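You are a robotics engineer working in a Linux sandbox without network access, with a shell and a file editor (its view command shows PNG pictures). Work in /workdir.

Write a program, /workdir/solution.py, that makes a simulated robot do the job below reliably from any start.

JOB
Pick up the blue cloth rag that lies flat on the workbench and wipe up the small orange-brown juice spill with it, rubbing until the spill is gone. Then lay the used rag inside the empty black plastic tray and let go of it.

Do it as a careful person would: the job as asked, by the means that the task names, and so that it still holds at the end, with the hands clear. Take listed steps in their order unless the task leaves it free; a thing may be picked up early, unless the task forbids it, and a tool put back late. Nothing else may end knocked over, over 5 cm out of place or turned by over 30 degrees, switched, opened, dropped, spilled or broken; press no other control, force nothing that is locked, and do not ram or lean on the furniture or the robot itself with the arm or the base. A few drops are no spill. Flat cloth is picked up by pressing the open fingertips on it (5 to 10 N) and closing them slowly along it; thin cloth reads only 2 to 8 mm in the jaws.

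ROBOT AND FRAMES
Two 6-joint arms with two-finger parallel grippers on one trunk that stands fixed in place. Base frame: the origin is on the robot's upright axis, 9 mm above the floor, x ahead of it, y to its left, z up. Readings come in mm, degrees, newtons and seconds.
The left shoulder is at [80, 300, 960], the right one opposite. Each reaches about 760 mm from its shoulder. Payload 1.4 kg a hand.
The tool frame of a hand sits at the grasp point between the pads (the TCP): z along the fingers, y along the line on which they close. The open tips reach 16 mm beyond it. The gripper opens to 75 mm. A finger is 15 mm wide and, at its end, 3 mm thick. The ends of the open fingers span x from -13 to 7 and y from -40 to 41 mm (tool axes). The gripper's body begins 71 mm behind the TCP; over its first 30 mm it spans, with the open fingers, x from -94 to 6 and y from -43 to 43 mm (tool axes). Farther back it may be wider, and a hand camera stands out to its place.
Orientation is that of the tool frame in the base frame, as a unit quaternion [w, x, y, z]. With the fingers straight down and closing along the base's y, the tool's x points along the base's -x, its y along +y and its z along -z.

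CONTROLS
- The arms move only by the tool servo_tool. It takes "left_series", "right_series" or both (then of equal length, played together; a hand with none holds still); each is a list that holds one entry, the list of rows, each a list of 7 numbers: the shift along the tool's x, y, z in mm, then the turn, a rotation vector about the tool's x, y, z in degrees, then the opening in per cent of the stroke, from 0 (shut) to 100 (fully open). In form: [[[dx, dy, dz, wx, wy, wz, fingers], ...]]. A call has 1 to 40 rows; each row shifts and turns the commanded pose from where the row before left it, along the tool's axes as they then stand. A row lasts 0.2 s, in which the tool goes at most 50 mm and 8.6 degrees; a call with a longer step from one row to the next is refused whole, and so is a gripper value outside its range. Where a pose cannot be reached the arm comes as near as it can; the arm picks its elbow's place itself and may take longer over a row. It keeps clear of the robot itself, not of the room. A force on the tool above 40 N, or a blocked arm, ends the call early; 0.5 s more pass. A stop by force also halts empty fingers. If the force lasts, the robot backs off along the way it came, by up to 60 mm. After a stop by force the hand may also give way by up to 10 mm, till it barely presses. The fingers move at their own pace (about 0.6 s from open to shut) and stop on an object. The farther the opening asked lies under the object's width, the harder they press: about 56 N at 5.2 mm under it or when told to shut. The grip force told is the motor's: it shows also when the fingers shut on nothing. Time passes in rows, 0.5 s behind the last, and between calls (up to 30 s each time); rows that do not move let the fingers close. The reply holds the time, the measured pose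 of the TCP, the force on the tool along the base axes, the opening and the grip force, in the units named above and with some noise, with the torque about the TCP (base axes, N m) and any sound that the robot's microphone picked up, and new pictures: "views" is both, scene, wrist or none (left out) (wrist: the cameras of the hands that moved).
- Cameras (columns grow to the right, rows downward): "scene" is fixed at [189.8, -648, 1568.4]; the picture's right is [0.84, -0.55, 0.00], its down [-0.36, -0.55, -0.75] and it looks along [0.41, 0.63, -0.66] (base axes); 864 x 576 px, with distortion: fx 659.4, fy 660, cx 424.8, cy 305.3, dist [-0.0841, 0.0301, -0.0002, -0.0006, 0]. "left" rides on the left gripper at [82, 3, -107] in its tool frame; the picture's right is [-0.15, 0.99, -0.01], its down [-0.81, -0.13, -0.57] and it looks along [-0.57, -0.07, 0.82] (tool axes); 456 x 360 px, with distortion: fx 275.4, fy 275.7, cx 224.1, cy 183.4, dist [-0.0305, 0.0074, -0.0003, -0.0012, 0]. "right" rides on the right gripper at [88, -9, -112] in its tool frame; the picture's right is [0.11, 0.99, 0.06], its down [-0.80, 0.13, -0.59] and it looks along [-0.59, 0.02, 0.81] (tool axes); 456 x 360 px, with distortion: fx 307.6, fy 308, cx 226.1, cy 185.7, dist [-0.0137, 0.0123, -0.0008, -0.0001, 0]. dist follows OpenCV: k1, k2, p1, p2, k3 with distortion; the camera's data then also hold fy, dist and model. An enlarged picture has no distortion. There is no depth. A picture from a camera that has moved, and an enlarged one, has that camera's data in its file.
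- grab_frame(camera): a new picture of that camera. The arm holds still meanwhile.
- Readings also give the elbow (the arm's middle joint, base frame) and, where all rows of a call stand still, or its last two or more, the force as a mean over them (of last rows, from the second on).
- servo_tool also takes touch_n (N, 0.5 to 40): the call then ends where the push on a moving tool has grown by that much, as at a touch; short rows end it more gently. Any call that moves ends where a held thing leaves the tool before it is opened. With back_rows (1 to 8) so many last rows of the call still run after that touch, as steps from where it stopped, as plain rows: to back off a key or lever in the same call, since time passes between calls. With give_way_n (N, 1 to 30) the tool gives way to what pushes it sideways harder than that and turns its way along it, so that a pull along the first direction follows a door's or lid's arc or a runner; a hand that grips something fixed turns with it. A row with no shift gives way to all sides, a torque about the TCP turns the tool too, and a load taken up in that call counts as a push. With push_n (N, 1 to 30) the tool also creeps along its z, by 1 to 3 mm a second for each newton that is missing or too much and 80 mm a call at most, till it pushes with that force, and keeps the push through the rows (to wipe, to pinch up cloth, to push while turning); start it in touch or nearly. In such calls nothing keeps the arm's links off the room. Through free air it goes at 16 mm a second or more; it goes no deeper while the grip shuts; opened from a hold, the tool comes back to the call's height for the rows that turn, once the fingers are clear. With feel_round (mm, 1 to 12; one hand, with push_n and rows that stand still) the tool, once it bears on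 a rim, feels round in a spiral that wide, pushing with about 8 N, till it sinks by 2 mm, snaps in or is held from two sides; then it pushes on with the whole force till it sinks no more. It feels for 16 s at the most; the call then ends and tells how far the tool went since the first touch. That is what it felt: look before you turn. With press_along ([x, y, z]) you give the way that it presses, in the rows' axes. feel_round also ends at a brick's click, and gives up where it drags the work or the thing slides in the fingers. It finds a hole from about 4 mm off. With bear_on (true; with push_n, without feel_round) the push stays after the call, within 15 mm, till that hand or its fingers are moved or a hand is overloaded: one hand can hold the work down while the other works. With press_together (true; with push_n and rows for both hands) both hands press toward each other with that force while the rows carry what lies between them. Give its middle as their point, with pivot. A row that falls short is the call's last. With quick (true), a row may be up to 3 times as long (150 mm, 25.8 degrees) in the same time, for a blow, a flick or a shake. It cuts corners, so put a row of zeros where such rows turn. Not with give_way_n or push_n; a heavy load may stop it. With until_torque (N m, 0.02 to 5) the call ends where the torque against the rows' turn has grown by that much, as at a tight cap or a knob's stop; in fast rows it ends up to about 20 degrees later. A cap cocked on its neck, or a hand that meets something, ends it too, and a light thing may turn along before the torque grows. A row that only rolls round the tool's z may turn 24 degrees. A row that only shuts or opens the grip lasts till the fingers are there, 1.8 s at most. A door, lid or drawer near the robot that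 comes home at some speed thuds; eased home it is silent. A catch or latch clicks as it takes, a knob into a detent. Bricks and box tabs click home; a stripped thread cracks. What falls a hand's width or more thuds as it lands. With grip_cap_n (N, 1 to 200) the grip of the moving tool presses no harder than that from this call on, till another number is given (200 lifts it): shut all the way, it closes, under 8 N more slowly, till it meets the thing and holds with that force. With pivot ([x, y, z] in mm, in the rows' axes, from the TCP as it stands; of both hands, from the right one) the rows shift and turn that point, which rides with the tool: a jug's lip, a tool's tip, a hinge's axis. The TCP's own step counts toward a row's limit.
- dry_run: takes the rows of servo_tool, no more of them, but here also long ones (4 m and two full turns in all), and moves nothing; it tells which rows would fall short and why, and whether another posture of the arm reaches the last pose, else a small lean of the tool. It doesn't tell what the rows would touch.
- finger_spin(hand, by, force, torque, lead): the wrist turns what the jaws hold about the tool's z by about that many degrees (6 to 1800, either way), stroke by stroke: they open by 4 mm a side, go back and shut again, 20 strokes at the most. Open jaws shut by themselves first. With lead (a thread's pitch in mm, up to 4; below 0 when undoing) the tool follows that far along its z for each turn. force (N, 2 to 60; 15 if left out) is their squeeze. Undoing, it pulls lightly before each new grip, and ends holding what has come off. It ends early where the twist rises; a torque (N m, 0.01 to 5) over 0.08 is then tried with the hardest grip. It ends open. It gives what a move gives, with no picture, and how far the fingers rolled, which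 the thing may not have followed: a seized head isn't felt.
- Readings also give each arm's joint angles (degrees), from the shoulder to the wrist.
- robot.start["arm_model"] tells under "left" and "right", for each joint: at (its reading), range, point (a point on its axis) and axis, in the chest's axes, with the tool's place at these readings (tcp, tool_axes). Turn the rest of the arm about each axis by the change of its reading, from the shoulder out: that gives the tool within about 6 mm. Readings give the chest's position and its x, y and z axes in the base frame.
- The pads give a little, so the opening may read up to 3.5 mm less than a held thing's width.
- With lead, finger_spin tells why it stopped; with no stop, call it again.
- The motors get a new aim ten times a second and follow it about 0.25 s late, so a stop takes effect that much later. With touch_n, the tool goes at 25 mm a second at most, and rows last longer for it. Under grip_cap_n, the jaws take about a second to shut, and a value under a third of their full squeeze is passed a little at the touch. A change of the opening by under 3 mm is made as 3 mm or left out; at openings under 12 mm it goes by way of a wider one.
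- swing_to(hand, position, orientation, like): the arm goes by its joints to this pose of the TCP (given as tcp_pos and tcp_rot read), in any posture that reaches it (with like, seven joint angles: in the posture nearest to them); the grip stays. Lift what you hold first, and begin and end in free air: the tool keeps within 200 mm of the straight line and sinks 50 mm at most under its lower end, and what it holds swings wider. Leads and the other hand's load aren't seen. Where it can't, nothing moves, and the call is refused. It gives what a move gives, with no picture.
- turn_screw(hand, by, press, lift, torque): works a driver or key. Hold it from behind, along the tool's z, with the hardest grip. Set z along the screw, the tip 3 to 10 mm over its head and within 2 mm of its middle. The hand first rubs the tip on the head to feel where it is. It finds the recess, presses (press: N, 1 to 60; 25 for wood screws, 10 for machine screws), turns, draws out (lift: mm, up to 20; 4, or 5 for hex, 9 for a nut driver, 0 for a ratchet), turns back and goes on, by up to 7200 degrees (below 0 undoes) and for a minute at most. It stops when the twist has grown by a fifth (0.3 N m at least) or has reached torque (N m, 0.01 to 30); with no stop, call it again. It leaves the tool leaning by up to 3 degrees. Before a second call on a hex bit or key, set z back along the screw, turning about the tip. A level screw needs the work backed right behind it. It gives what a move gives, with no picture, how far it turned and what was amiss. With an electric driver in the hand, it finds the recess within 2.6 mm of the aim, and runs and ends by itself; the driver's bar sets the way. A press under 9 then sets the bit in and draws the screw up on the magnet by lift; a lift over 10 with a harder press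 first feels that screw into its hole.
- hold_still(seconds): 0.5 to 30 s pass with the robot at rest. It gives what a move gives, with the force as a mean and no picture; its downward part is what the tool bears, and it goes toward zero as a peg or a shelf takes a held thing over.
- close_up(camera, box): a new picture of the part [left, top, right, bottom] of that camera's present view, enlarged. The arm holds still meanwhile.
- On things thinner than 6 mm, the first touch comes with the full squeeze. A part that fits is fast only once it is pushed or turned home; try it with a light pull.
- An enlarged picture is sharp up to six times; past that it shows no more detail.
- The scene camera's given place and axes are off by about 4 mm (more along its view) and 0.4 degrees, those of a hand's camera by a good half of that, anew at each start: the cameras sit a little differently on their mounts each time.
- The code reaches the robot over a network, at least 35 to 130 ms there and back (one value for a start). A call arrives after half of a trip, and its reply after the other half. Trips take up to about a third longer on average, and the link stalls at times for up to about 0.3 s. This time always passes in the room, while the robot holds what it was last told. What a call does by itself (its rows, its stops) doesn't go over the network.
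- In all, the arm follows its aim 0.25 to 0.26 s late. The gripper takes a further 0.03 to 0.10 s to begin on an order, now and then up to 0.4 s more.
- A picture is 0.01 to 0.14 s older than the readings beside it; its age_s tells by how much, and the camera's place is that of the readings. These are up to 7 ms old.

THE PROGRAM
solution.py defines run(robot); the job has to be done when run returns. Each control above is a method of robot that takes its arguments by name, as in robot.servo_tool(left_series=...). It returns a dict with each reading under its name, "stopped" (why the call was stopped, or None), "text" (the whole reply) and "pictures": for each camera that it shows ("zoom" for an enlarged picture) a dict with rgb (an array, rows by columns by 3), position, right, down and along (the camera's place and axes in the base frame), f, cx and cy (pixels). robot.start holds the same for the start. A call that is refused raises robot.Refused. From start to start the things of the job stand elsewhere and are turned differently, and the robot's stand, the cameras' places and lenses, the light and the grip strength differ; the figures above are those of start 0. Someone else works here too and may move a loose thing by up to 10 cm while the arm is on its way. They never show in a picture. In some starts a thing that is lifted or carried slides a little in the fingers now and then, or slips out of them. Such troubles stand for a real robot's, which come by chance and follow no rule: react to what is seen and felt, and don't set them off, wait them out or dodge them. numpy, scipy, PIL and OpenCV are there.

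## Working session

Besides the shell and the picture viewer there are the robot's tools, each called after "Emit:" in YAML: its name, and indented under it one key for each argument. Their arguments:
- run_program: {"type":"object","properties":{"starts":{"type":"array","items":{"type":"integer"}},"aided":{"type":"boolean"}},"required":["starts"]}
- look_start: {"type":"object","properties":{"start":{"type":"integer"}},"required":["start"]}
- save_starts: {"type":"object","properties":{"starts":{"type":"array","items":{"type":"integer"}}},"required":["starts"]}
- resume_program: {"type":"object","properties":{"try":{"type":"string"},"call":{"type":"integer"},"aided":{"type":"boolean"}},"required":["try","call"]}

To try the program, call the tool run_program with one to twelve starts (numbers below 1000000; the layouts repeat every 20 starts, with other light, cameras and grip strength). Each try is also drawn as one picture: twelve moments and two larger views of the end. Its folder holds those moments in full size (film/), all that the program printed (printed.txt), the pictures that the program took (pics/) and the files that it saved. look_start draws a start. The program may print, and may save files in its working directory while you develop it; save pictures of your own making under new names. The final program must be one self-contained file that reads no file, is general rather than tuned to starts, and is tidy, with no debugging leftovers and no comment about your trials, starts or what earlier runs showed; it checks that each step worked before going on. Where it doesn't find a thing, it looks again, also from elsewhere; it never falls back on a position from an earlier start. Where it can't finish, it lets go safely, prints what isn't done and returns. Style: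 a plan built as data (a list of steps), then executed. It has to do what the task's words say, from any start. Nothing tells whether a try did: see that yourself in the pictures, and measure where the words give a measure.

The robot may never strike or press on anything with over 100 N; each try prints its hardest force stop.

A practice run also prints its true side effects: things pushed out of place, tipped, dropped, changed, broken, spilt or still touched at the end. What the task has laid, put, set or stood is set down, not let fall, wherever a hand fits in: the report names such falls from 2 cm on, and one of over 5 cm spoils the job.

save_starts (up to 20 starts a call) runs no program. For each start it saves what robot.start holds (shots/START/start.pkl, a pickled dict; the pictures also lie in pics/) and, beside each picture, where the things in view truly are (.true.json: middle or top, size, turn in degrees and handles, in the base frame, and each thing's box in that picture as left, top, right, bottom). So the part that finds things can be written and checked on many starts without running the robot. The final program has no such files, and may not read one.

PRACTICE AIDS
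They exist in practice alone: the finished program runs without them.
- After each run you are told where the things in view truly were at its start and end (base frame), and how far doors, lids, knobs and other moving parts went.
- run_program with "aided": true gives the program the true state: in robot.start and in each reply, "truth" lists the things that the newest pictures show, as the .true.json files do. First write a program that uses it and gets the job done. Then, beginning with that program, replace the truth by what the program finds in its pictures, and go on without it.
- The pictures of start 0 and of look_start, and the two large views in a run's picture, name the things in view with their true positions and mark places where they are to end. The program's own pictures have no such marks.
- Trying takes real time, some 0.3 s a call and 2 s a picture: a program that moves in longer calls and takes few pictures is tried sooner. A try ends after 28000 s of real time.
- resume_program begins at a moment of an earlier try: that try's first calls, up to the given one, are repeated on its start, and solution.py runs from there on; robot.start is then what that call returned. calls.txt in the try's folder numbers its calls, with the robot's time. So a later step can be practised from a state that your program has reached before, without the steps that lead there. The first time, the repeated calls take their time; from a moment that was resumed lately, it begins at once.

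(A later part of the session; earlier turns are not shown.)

View /workdir/dev/sheet0.png

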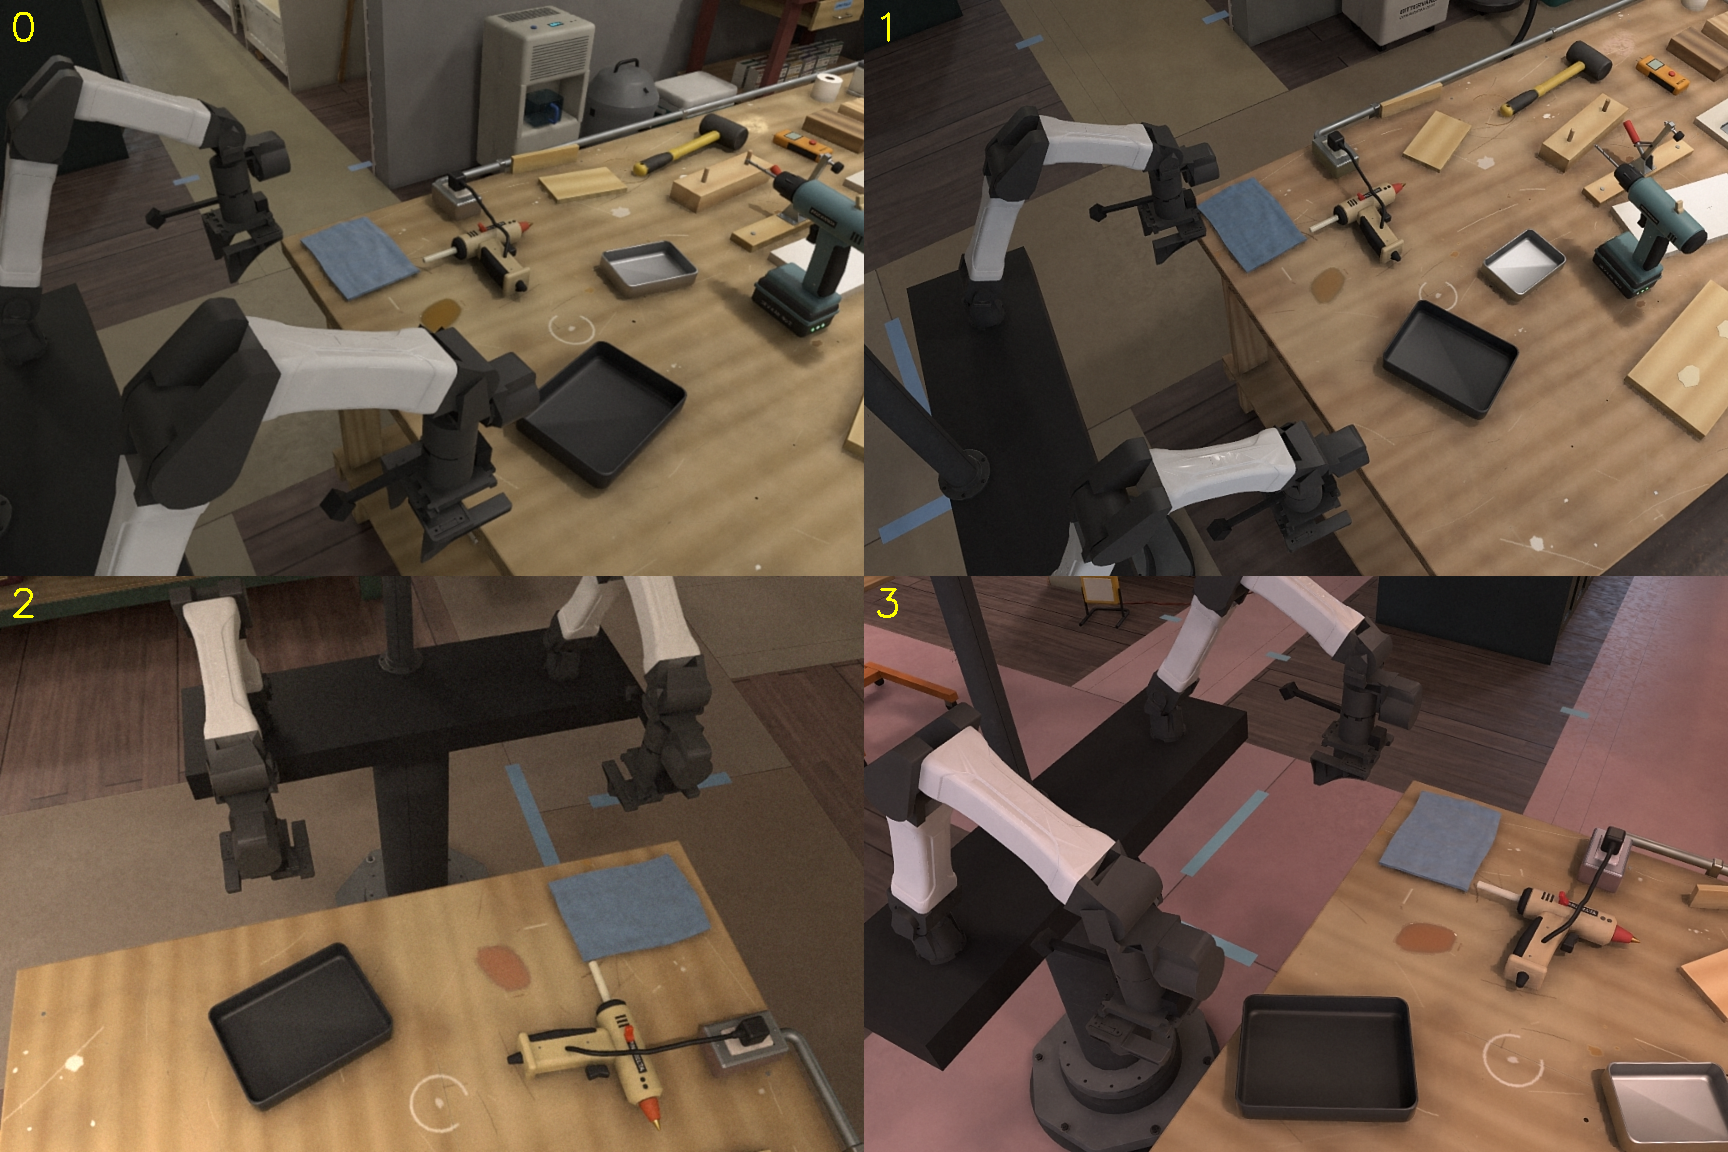

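View /workdir/dev/sheet1.png

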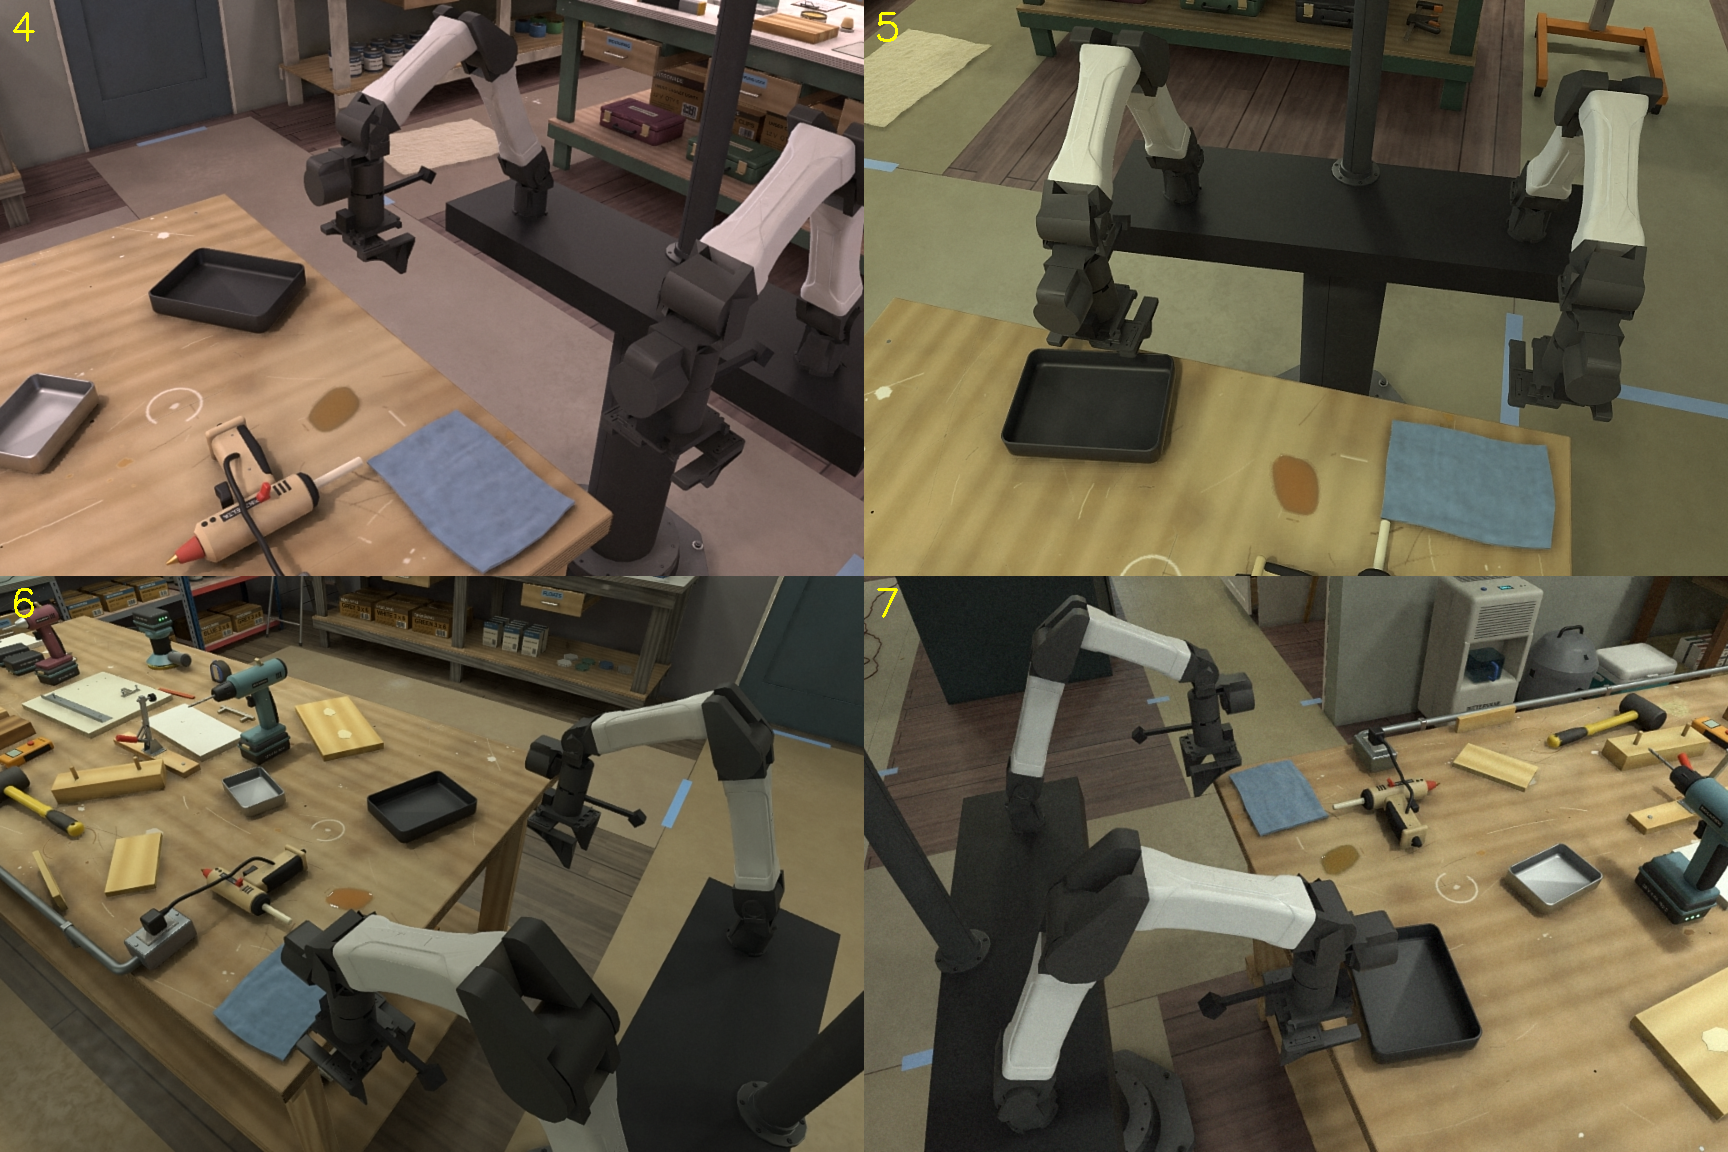

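View /workdir/dev/sheet2.png

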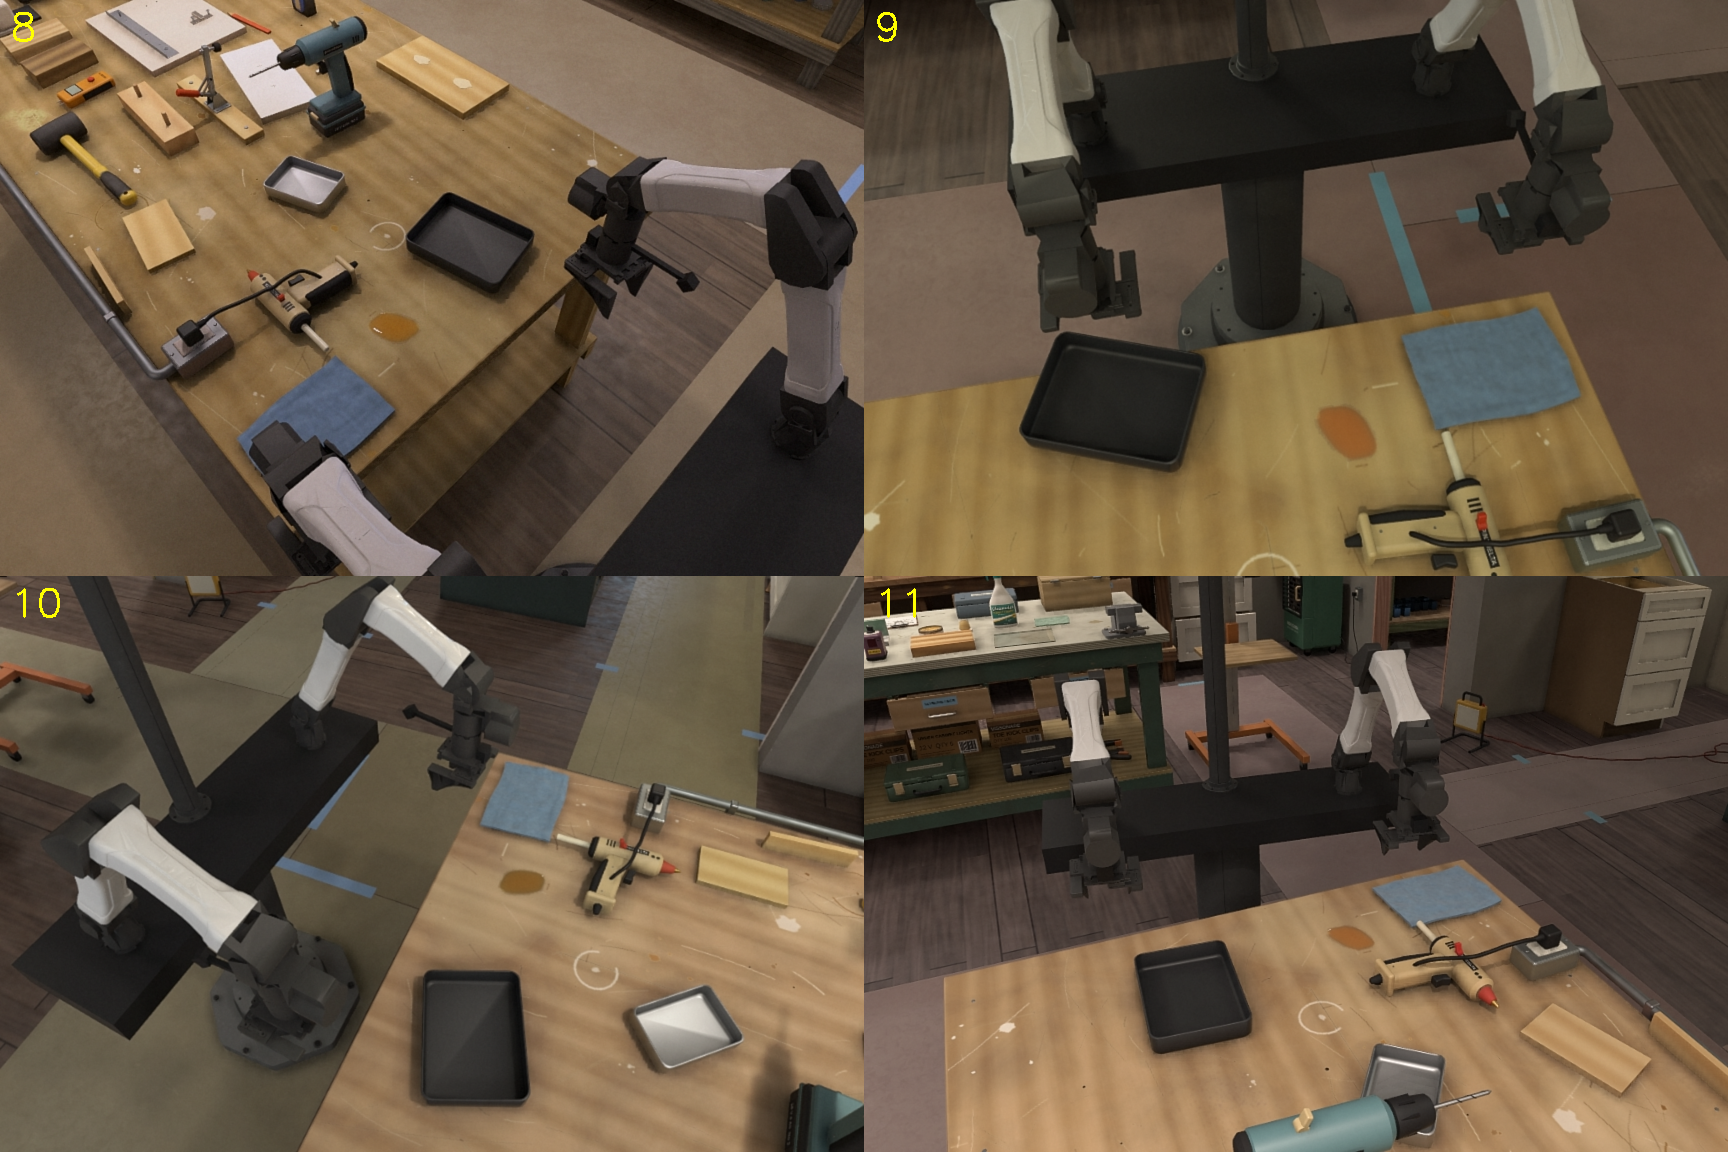

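View /workdir/dev/sheet3.png

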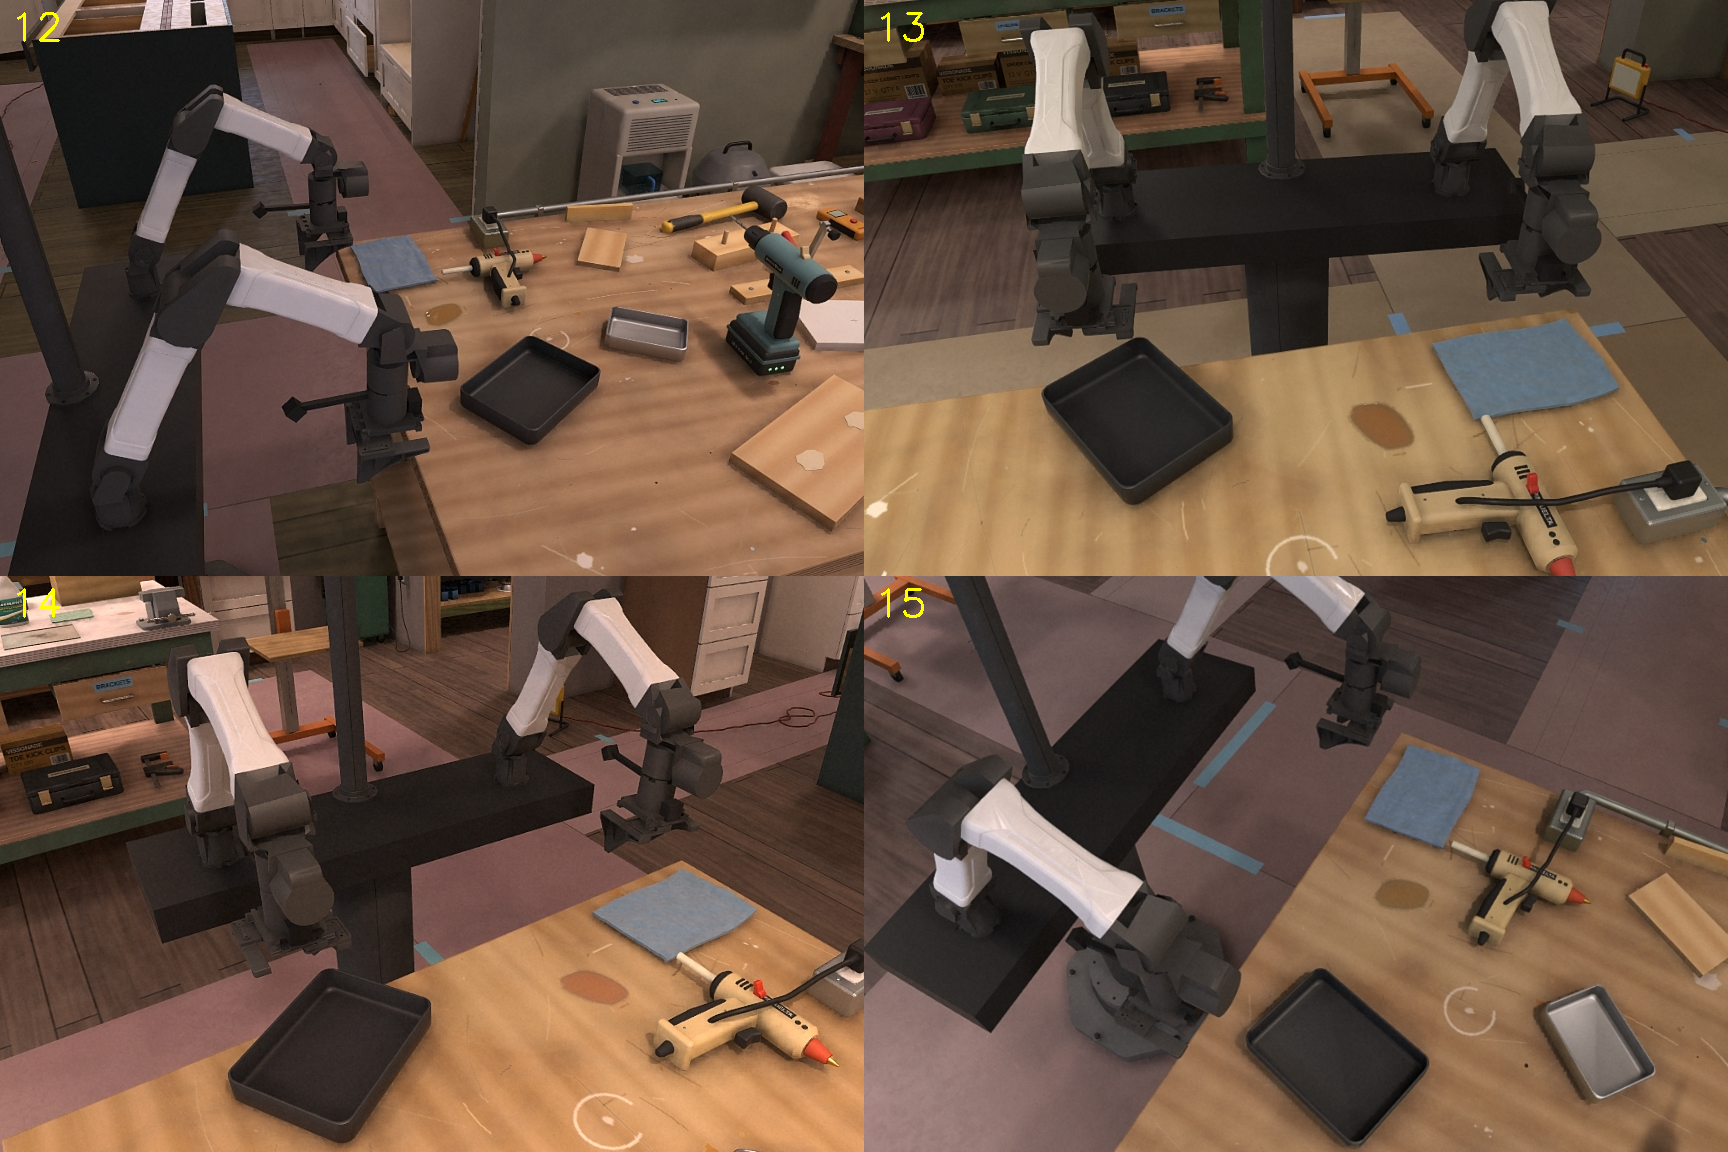

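View /workdir/dev/sheet4.png

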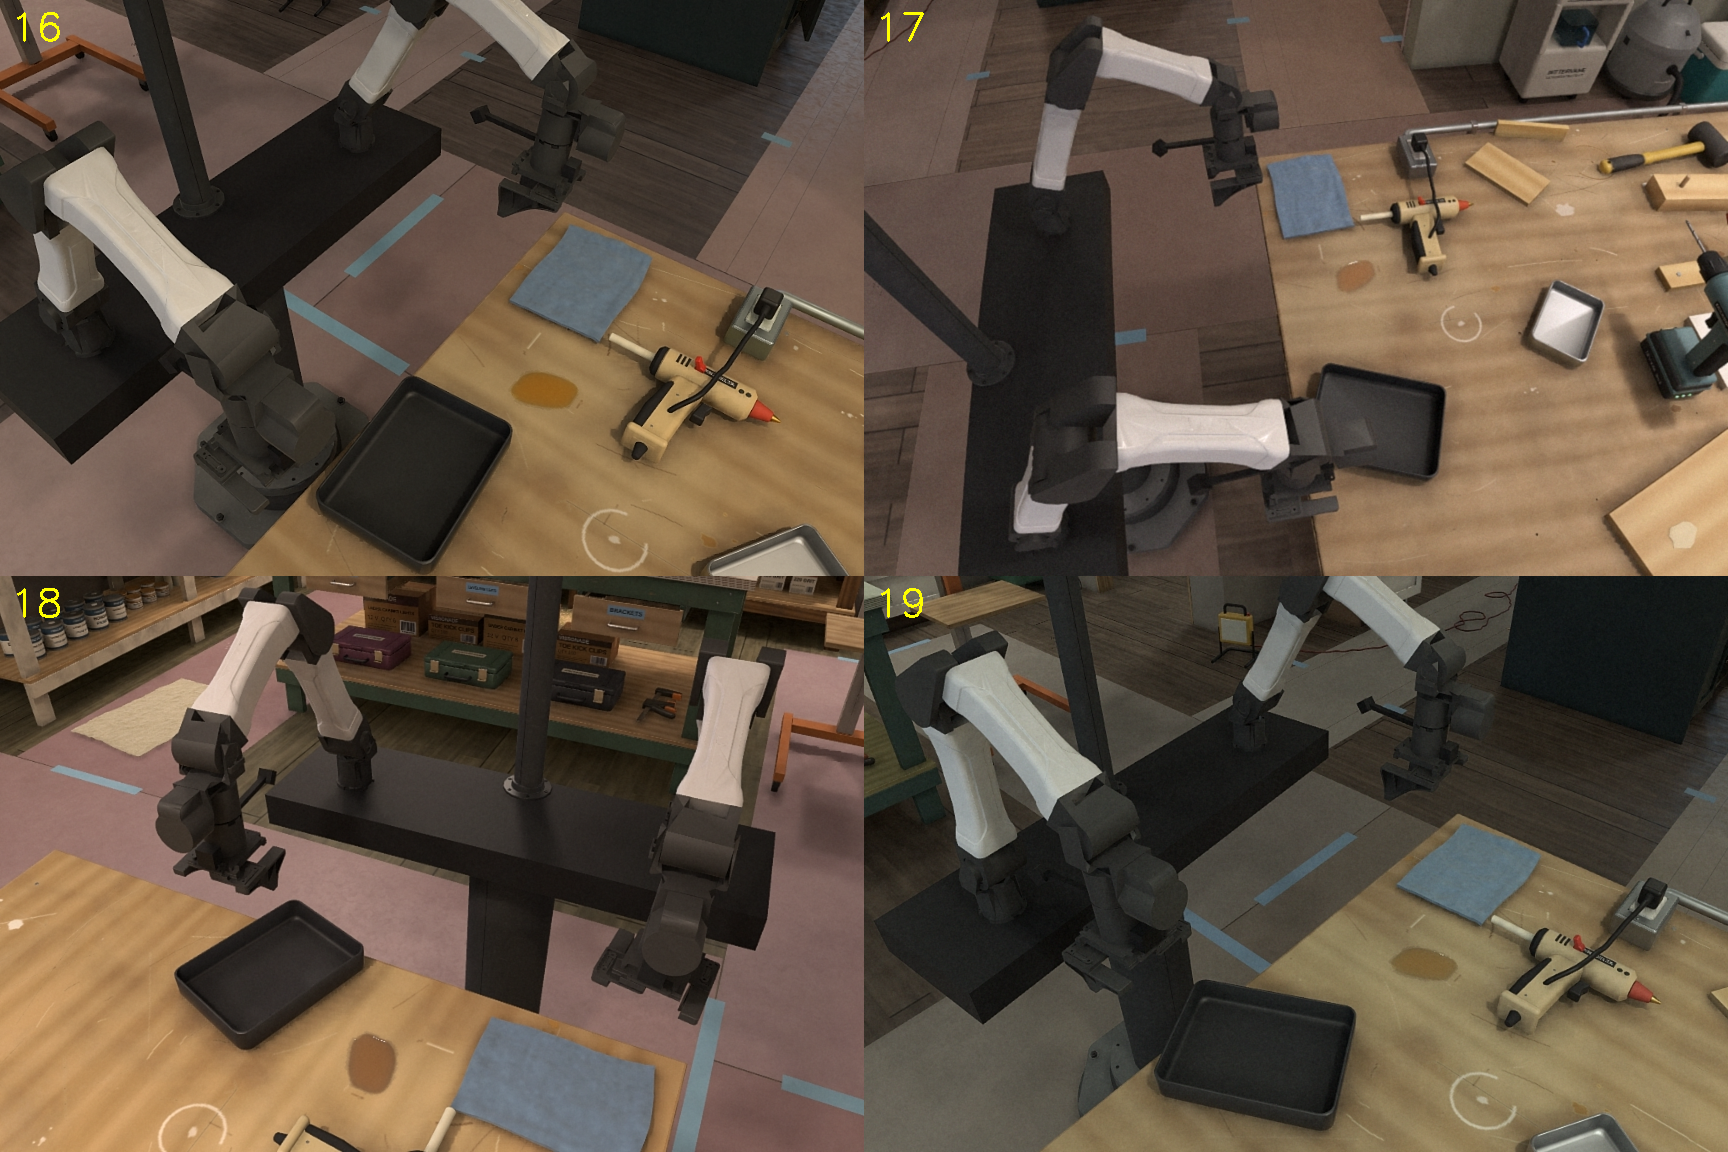

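```bash
cd /workdir && cat > dev/common.py <<'EOF'
import pickle, json, cv2, numpy as np
def load(i):
    s=pickle.load(open(f'/workdir/shots/{i}/start.pkl','rb'))
    t={x['name']:x for x in json.load(open(f'/workdir/shots/{i}/pics/000_scene.true.json'))['things']}
    return s,t
def project(cam,P):
    d=np.asarray(P,float)-np.asarray(cam['position'])
    z=d@np.asarray(cam['along']); x=d@np.asarray(cam['right'])/z; y=d@np.asarray(cam['down'])/z
    k1,k2,p1,p2,k3=cam.get('dist',[0]*5)
    r=x*x+y*y; g=1+k1*r+k2*r*r+k3*r**3
    xd=x*g+2*p1*x*y+p2*(r+2*x*x); yd=y*g+p1*(r+2*y*y)+2*p2*x*y
    return np.stack([cam['cx']+cam['f']*xd,cam['cy']+cam.get('fy',cam['f'])*yd],-1)
def top(cam,z,x0=400,x1=950,y0=-520,y1=520,res=2):
    xs=np.arange(x1,x0,-res);ys=np.arange(y1,y0,-res)
    X,Y=np.meshgrid(xs,ys,indexing='ij')
    uv=project(cam,np.stack([X,Y,np.full(X.shape,z)],-1)).astype(np.float32)
    return cv2.remap(cam['rgb'],uv[...,0],uv[...,1],cv2.INTER_LINEAR)
EOF
python3 -c "
import sys; sys.path.insert(0,'dev')
from common import *
ims=[]
for i in range(20):
    s,t=load(i)
    c=s['pictures']['scene']
    z=t['primer tray']['foot_top_z'][0]
    im=top(c,z,res=2.5)[:,:,::-1].copy()
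    cv2.putText(im,str(i),(5,20),0,.7,(0,255,255),2)
    ims.append(im)
    from scipy.spatial.transform import Rotation as R
    out=[]
    for h in ['left','right']:
        q=s[h+'_tcp_rot'];M=R.from_quat(q[1:]+q[:1]).as_matrix()
        out.append(np.round(M.T@(s['pictures'][h]['position']-s[h+'_tcp_pos'])))
    print(i,z,c['position'],c['f'],c['rgb'].shape,s['left_tcp_pos'],s['right_tcp_pos'],out)
cv2.imwrite('dev/tops.png',np.vstack([np.hstack(ims[4*k:4*k+4]) for k in range(5)]))
"
```

```text
0 871.0 [ 189.8 -648.  1568.4] 659.4 (576, 864, 3) [397.4, 299.6, 885.6] [397.4, -300.9, 884.1] [array([  81.,    3., -107.]), array([  89.,   -8., -111.])]
1 876.0 [ 272.5 -622.8 2041.2] 749.3 (576, 864, 3) [399.2, 300.2, 886.2] [395.8, -300.0, 885.0] [array([  78.,    5., -107.]), array([  82.,   -9., -107.])]
2 888.0 [1116.  -216.2 1771. ] 727.2 (576, 864, 3) [398.0, 297.5, 885.0] [397.1, -303.0, 884.0] [array([  83.,   10., -108.]), array([  84.,   -4., -111.])]
3 878.0 [ 781.9 -654.2 1621.7] 706.2 (576, 864, 3) [398.4, 297.0, 885.1] [393.8, -297.3, 884.2] [array([  81.,    7., -106.]), array([  81.,   -9., -107.])]
4 883.0 [1000.4  580.6 1519.8] 741.9 (576, 864, 3) [396.3, 299.0, 886.4] [396.3, -300.2, 884.1] [array([  86.,    6., -112.]), array([  82.,  -10., -109.])]
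5 883.0 [1038.9   32.8 1706.5] 734.5 (576, 864, 3) [397.0, 299.5, 887.2] [396.9, -300.0, 885.9] [array([  78.,    4., -106.]), array([  82.,  -13., -105.])]
6 884.0 [ 159.4  527.1 1575.1] 523.7 (576, 864, 3) [396.9, 298.0, 884.7] [397.5, -297.4, 884.1] [array([  84.,    7., -108.]), array([  85.,  -12., -108.])]
7 888.0 [ 291.6 -694.6 1615.8] 588.3 (576, 864, 3) [397.6, 301.0, 886.1] [398.5, -303.5, 884.3] [array([  77.,    7., -108.]), array([  86.,   -8., -110.])]
8 878.0 [ 186.2  336.9 1730.3] 588.6 (576, 864, 3) [396.0, 299.7, 885.9] [397.9, -302.2, 884.0] [array([  84.,    3., -106.]), array([  78.,  -13., -106.])]
9 871.0 [1007.2 -155.  1744.6] 741.9 (576, 864, 3) [397.6, 301.9, 884.8] [397.2, -299.6, 884.2] [array([  77.,   12., -110.]), array([  79.,   -4., -105.])]
10 881.0 [ 763.5 -536.5 1702.5] 566.4 (576, 864, 3) [398.6, 301.3, 885.8] [396.9, -303.2, 884.3] [array([  77.,   12., -108.]), array([  86.,  -11., -109.])]
11 876.0 [1606.6 -281.  1652.4] 734.5 (576, 864, 3) [396.9, 297.8, 885.9] [398.4, -303.2, 884.3] [array([  76.,    9., -109.]), array([  89.,   -4., -109.])]
12 883.0 [  300.2 -1050.2  1659.6] 712.9 (576, 864, 3) [398.3, 299.9, 885.5] [399.1, -301.1, 884.7] [array([  86.,   11., -109.]), array([  89.,   -5., -108.])]
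13 879.0 [1180.1  -95.  1540.7] 734.5 (576, 864, 3) [397.2, 301.2, 885.7] [397.3, -297.0, 884.3] [array([  76.,    9., -109.]), array([  78.,   -4., -105.])]
14 886.0 [1172.9 -497.9 1497.2] 734.5 (576, 864, 3) [398.1, 300.8, 885.3] [397.1, -300.6, 884.5] [array([  83.,    9., -108.]), array([  86.,  -10., -109.])]
15 881.0 [ 734.2 -545.7 1738.8] 659.3 (576, 864, 3) [398.2, 302.9, 885.4] [396.9, -302.5, 884.3] [array([  78.,   10., -107.]), array([  90.,   -1., -109.])]
16 889.0 [ 808.3 -522.5 1621.8] 698.3 (576, 864, 3) [399.2, 301.6, 884.1] [395.7, -300.4, 883.7] [array([  83.,   12., -110.]), array([  80.,   -6., -106.])]
17 885.0 [ 406.5 -505.3 1754.5] 563.7 (576, 864, 3) [396.8, 302.5, 885.9] [399.1, -302.8, 885.1] [array([  79.,    2., -111.]), array([  83.,   -6., -108.])]
18 880.0 [1082.6  292.1 1557.5] 734.3 (576, 864, 3) [393.5, 299.7, 887.8] [396.8, -297.3, 883.9] [array([  78.,   13., -107.]), array([  84.,   -1., -109.])]
19 875.0 [ 861.6 -678.6 1555.9] 712.9 (576, 864, 3) [397.6, 300.9, 884.1] [302.3, -299.6, 884.0] [array([  85.,   11., -110.]), array([  82.,  -12., -108.])]
```

View /workdir/dev/tops.png

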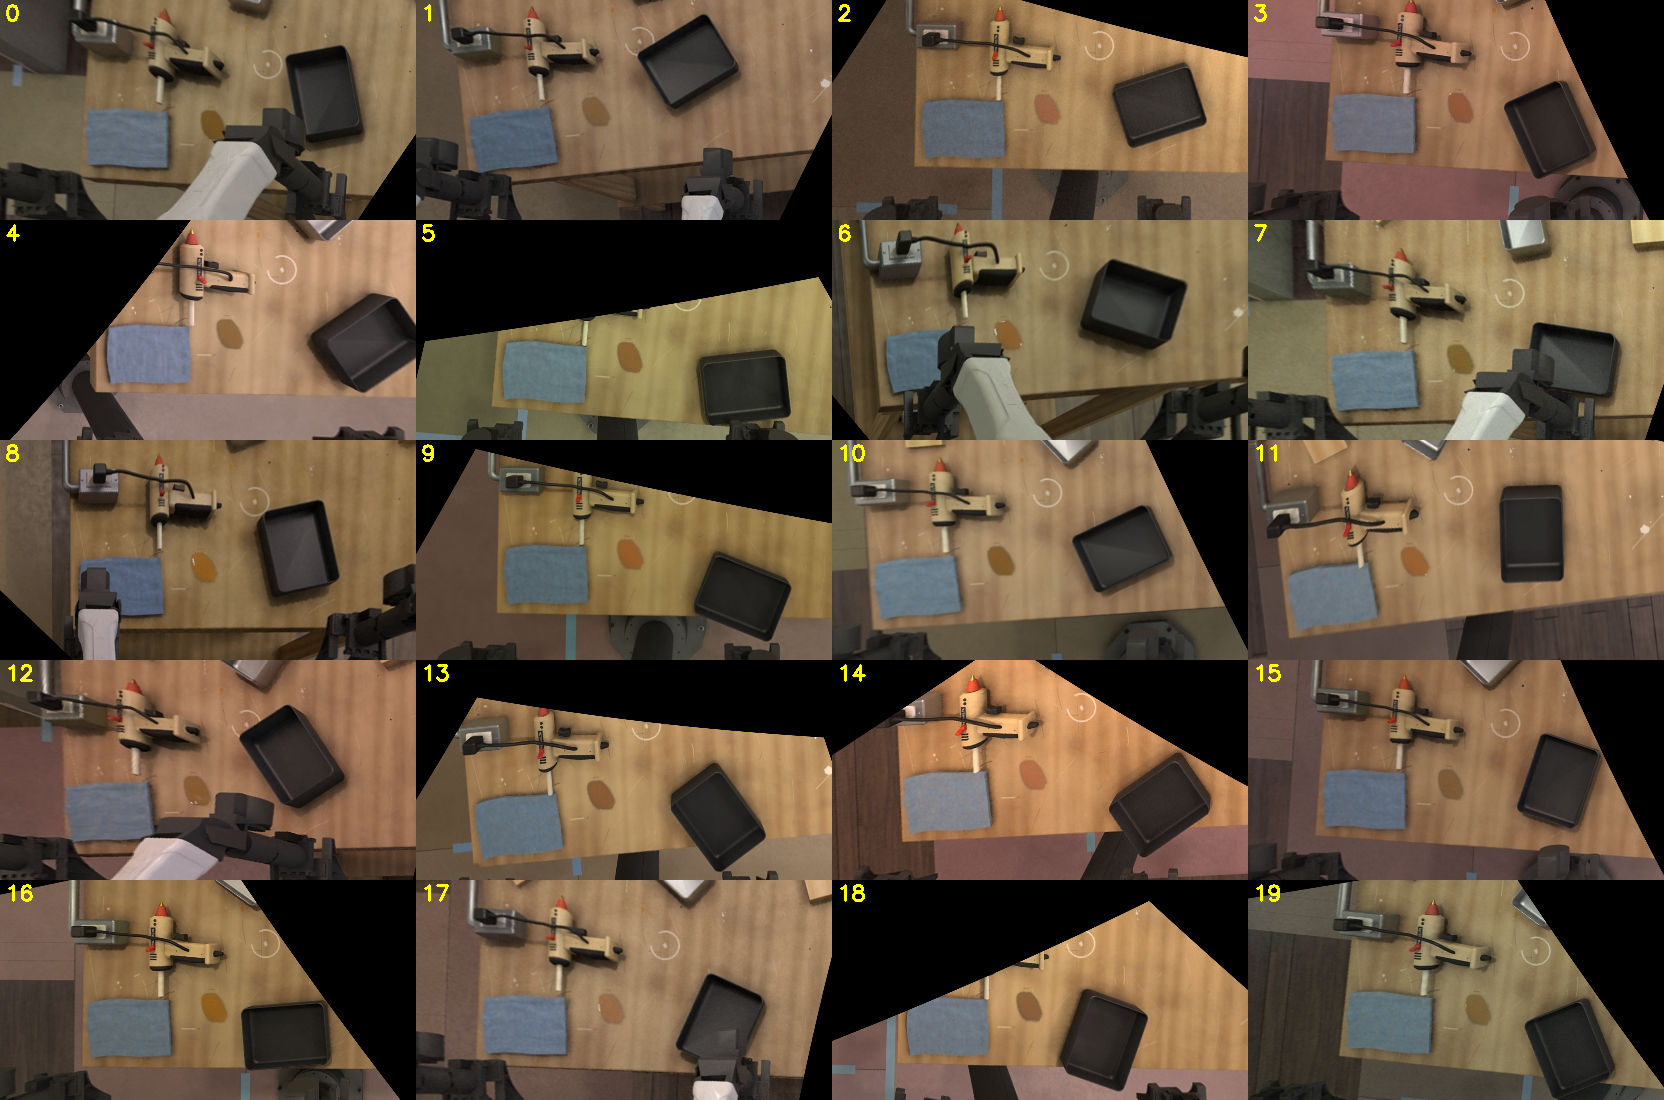

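```bash
cd /workdir && cat > dev/reach.py <<'EOF'
import sys; sys.path.insert(0,'dev')
from common import *
def need(side,p,margin=6):
    r=np.hypot(p[0]-60,p[1]-300*side)-20
    for th in range(0,91):
        a=np.radians(th)
        wr=r-240.4*np.sin(a)+43.6*np.cos(a); wz=p[2]+240.4*np.cos(a)+43.6*np.sin(a)-960
        if np.hypot(wr,wz)<516-margin: break
    else: th=99
    for t2 in range(0,91):
        a=np.radians(t2)
        wr=r-240.4*np.sin(a); wz=p[2]+240.4*np.cos(a)-960
        if np.hypot(wr,wz)<516-margin: break
    else: t2=99
    return int(r),th,t2
for i in range(20):
    s,t=load(i)
    c=np.array(t['shop rag']['own_corners']); ex=c[1]-c[0]; ex/=np.linalg.norm(ex); ey=np.cross([0,0,1],ex)
    rag=np.array(t['shop rag']['centre']); z=t['primer tray']['foot_top_z'][0]
    im=top(s['pictures']['scene'],z,res=1).astype(float)
    g=rag+ex*35-ey*210
    u,v=int(520-g[1]),int(950-g[0])
    sub=cv2.GaussianBlur(im,(0,0),2)[v-60:v+60,u-60:u+60]
    l=sub[...,1]/np.median(sub[...,1]); m=(l<.85)&(sub[...,0]>1.4*sub[...,2])
    vv,uu=np.nonzero(m); sp=np.array([950-(vv.mean()+v-60),520-(uu.mean()+u-60),z+12])
    tr=np.array(t['primer tray']['centre'])+[0,0,20]
    print(i,'rag',rag[:2],'L',need(1,rag+[0,0,10]),'| spill',sp[:2].round(),np.round([(sp-rag)@ex,(sp-rag)@ey]),'L',need(1,sp),'R',need(-1,sp),'| tray',tr[:2],'L',need(1,tr),'R',need(-1,tr))
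EOF
python3 dev/reach.py
```

```text
0 rag [609. 203.] L (537, 24, 13) | spill [636. -12.] [  31. -215.] L (634, 46, 36) R (623, 43, 33) | tray [ 705. -299.] L (860, 99, 99) R (625, 45, 35)
1 rag [595. 272.] L (515, 19, 9) | spill [670.  73.] [  44. -208.] L (630, 45, 35) R (694, 62, 53) | tray [ 784. -167.] L (841, 99, 99) R (716, 71, 62)
2 rag [627. 191.] L (557, 29, 19) | spill [677. -15.] [  45. -207.] L (672, 56, 47) R (659, 53, 43) | tray [ 695. -294.] L (849, 99, 99) R (615, 44, 34)
3 rag [640. 201.] L (568, 31, 21) | spill [680.  -9.] [  43. -209.] L (672, 56, 46) R (664, 54, 44) | tray [ 630. -245.] L (768, 99, 99) R (552, 29, 19)
4 rag [622. 168.] L (557, 29, 19) | spill [665. -52.] [  36. -221.] L (679, 58, 49) R (633, 46, 36) | tray [ 661. -352.] L (866, 99, 99) R (583, 37, 26)
5 rag [573. 192.] L (504, 17, 7) | spill [607. -12.] [  41. -203.] L (609, 41, 30) R (597, 38, 28) | tray [ 545. -293.] L (746, 86, 80) R (465, 10, 0)
6 rag [596. 285.] L (516, 20, 9) | spill [657.  82.] [  34. -209.] L (615, 42, 32) R (688, 61, 51) | tray [ 724. -204.] L (813, 99, 99) R (650, 52, 42)
7 rag [547. 192.] L (478, 12, 1) | spill [600. -10.] [  38. -206.] L (603, 39, 29) R (593, 37, 27) | tray [ 592. -305.] L (785, 99, 99) R (512, 22, 11)
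8 rag [585. 222.] L (510, 18, 8) | spill [627.  11.] [  30. -213.] L (616, 42, 32) R (626, 44, 34) | tray [ 672. -202.] L (771, 99, 99) R (599, 40, 30)
9 rag [621. 195.] L (550, 27, 16) | spill [663. -13.] [  36. -209.] L (659, 52, 42) R (648, 49, 39) | tray [ 575. -285.] L (759, 99, 99) R (495, 16, 6)
10 rag [585. 306.] L (505, 17, 7) | spill [648.  99.] [  40. -212.] L (600, 38, 28) R (690, 61, 52) | tray [ 684. -210.] L (785, 99, 99) R (610, 42, 32)
11 rag [580. 293.] L (500, 15, 5) | spill [646. 105.] [  35. -196.] L (597, 37, 27) R (692, 62, 52) | tray [ 745. -199.] L (827, 99, 99) R (672, 57, 48)
12 rag [576. 225.] L (501, 16, 6) | spill [621.  23.] [  33. -204.] L (605, 40, 29) R (627, 45, 35) | tray [ 700. -240.] L (817, 99, 99) R (622, 46, 35)
13 rag [553. 259.] L (474, 10, 0) | spill [612.  60.] [  33. -205.] L (581, 34, 24) R (638, 47, 37) | tray [ 583. -229.] L (723, 74, 65) R (507, 20, 9)
14 rag [602. 213.] L (528, 23, 12) | spill [662.  20.] [  42. -198.] L (644, 49, 39) R (661, 53, 44) | tray [ 610. -316.] L (805, 99, 99) R (530, 25, 15)
15 rag [609. 227.] L (533, 24, 13) | spill [639.  16.] [  35. -210.] L (625, 44, 34) R (639, 48, 38) | tray [ 656. -263.] L (799, 99, 99) R (577, 35, 25)
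16 rag [587. 191.] L (518, 21, 10) | spill [630. -13.] [  36. -206.] L (630, 46, 36) R (618, 43, 33) | tray [ 575. -207.] L (702, 67, 58) R (503, 20, 9)
17 rag [585. 240.] L (508, 18, 8) | spill [626.  34.] [  40. -206.] L (605, 40, 30) R (637, 47, 37) | tray [ 585. -246.] L (737, 81, 73) R (507, 20, 10)
18 rag [587. 231.] L (511, 18, 8) | spill [633.  29.] [  42. -203.] L (614, 41, 31) R (640, 48, 38) | tray [ 565. -150.] L (656, 53, 44) R (506, 19, 9)
19 rag [604. 149.] L (544, 26, 15) | spill [625. -53.] [  34. -200.] L (646, 49, 39) R (596, 37, 27) | tray [ 545. -303.] L (753, 99, 99) R (465, 10, 0)
```

```bash
cd /workdir && cat > dev/lib0.py <<'EOF'
import numpy as np, cv2, pickle
from scipy.spatial.transform import Rotation as Rot
SIDE={'left':1,'right':-1}
def project(cam,P):
    d=np.asarray(P,float)-np.asarray(cam['position'])
    z=d@np.asarray(cam['along']); x=d@np.asarray(cam['right'])/z; y=d@np.asarray(cam['down'])/z
    k1,k2,p1,p2,k3=cam.get('dist',[0]*5)
    r=x*x+y*y; g=1+k1*r+k2*r*r+k3*r**3
    xd=x*g+2*p1*x*y+p2*(r+2*x*x); yd=y*g+p1*(r+2*y*y)+2*p2*x*y
    return np.stack([cam['cx']+cam['f']*xd,cam['cy']+cam.get('fy',cam['f'])*yd],-1)
def orient(hand,p,tilt,roll):
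    az=np.degrees(np.arctan2(p[1]-300*SIDE[hand],p[0]-60))
    r=np.hypot(p[1]-300*SIDE[hand],p[0]-60)
    az-=np.degrees(np.arcsin(43.8*np.sin(np.radians(roll))/r))
    return Rot.from_euler('ZYZ',[az,180-tilt,roll],degrees=True)
class Bot:
    def __init__(s,robot):
        s.r=robot; s.last=robot.start; s.grip={h:(100 if robot.start[h+'_finger_gap']>30 else 0) for h in SIDE}
        s.scene=robot.start.get('pictures',{}).get('scene')
    def pose(s,h):
        q=s.last[h+'_tcp_rot']; return np.array(s.last[h+'_tcp_pos'],float),Rot.from_quat(list(q[1:])+[q[0]])
    def log(s,h,tag):
        L=s.last; p,R=s.pose(h)
        print(f"{tag:14s} t={L['clock']:.1f} p={p} e={R.as_euler('ZYZ',degrees=True).round(1)} F={L[h+'_wrist_force']} gap={L[h+'_finger_gap']} gf={L[h+'_finger_force']} q={L[h+'_joint angles']} stop={L['stopped']}")
        extra=[l for l in L['text'].split('\n') if not l.startswith(('left_','right_','clock','chest'))]
        if extra: print('      ',extra)
    def path(s,h,poses,step=30,ang=7,tag='',hold=0,**kw):
        p,R=s.pose(h); rows=[]
        for q,Q in poses:
            q=np.array(q,float); w=(R.inv()*Q).as_rotvec(degrees=True)
            n=int(max(1,np.ceil(np.linalg.norm(q-p)/step),np.ceil(np.linalg.norm(w)/ang)))
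            d=(q-p)/n
            for k in range(n):
                rows.append([*R.inv().apply(d),*(w/n),s.grip[h]]); R=R*Rot.from_rotvec(w/n,degrees=True)
            p=q
        rows+=[[0]*6+[s.grip[h]]]*hold
        s.rows(h,rows,tag,**kw)
        print('      target',p.round(1),'err',(s.pose(h)[0]-p).round(1))
    def rows(s,h,rows,tag='',**kw):
        rows=[[float(x) for x in r] for r in rows]
        for k in range(0,len(rows),40):
            s.last=s.r.servo_tool(**{h+'_series':[rows[k:k+40]]},**kw); s.log(h,tag)
        s.grip[h]=rows[-1][6]
    def go(s,h,p,R=None,**kw):
        s.path(h,[(p,R if R is not None else s.pose(h)[1])],**kw)
    def zoom(s,P,half=150):
        if s.scene is None: s.scene=s.r.grab_frame(camera='scene')['pictures']['scene']
        c=s.scene; u,v=project(c,P); k=half*c['f']/np.linalg.norm(np.array(P)-c['position'])
        box=[int(max(0,u-1.3*k)),int(max(0,v-k)),int(min(864,u+1.3*k)),int(min(576,v+k))]
        return s.r.close_up(camera='scene',box=box)['pictures']['zoom']
EOF
cat dev/lib0.py > solution.py; cat >> solution.py <<'EOF'
def run(robot):
    b=Bot(robot); h='left'
    T={t['name']:t for t in (robot.start['truth']['things'] if isinstance(robot.start['truth'],dict) else robot.start['truth'])}
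    print(robot.start['truth'])
    rag=np.array(T['shop rag']['centre']); z=T['primer tray']['foot_top_z'][0]
    p,R=b.pose(h)
    b.go(h,p+[0,0,90],tag='up')
    b.rows(h,[[0]*6+[100]]*3,'still')
    b.rows(h,[[0]*6+[100]]*3,'still')
    g=rag+[-5,0,0]; R=orient(h,g,20,0)
    b.go(h,g+[0,0,90],R,tag='over',views='both')
    b.go(h,g+[0,0,40],R,tag='near',step=15)
    b.zoom(rag)
    dn=list(map(float,R.inv().apply([0,0,-1])))
    b.rows(h,[[0]*6+[100]]*15,'press',push_n=6,press_along=dn,views='wrist')
    b.zoom(rag)
    b.rows(h,[[0]*6+[f] for f in np.linspace(93,0,15)]+[[0]*7]*3,'close',push_n=6,press_along=dn,views='wrist')
    b.zoom(rag)
    b.go(h,g+[0,0,160],R,tag='lift',step=15,views='both')
    print(b.last['truth'])
    z=b.zoom(rag+[0,0,80]); print({k:(v if k!='rgb' else v.shape) for k,v in z.items()})
EOF
```

```text
(no output)
```

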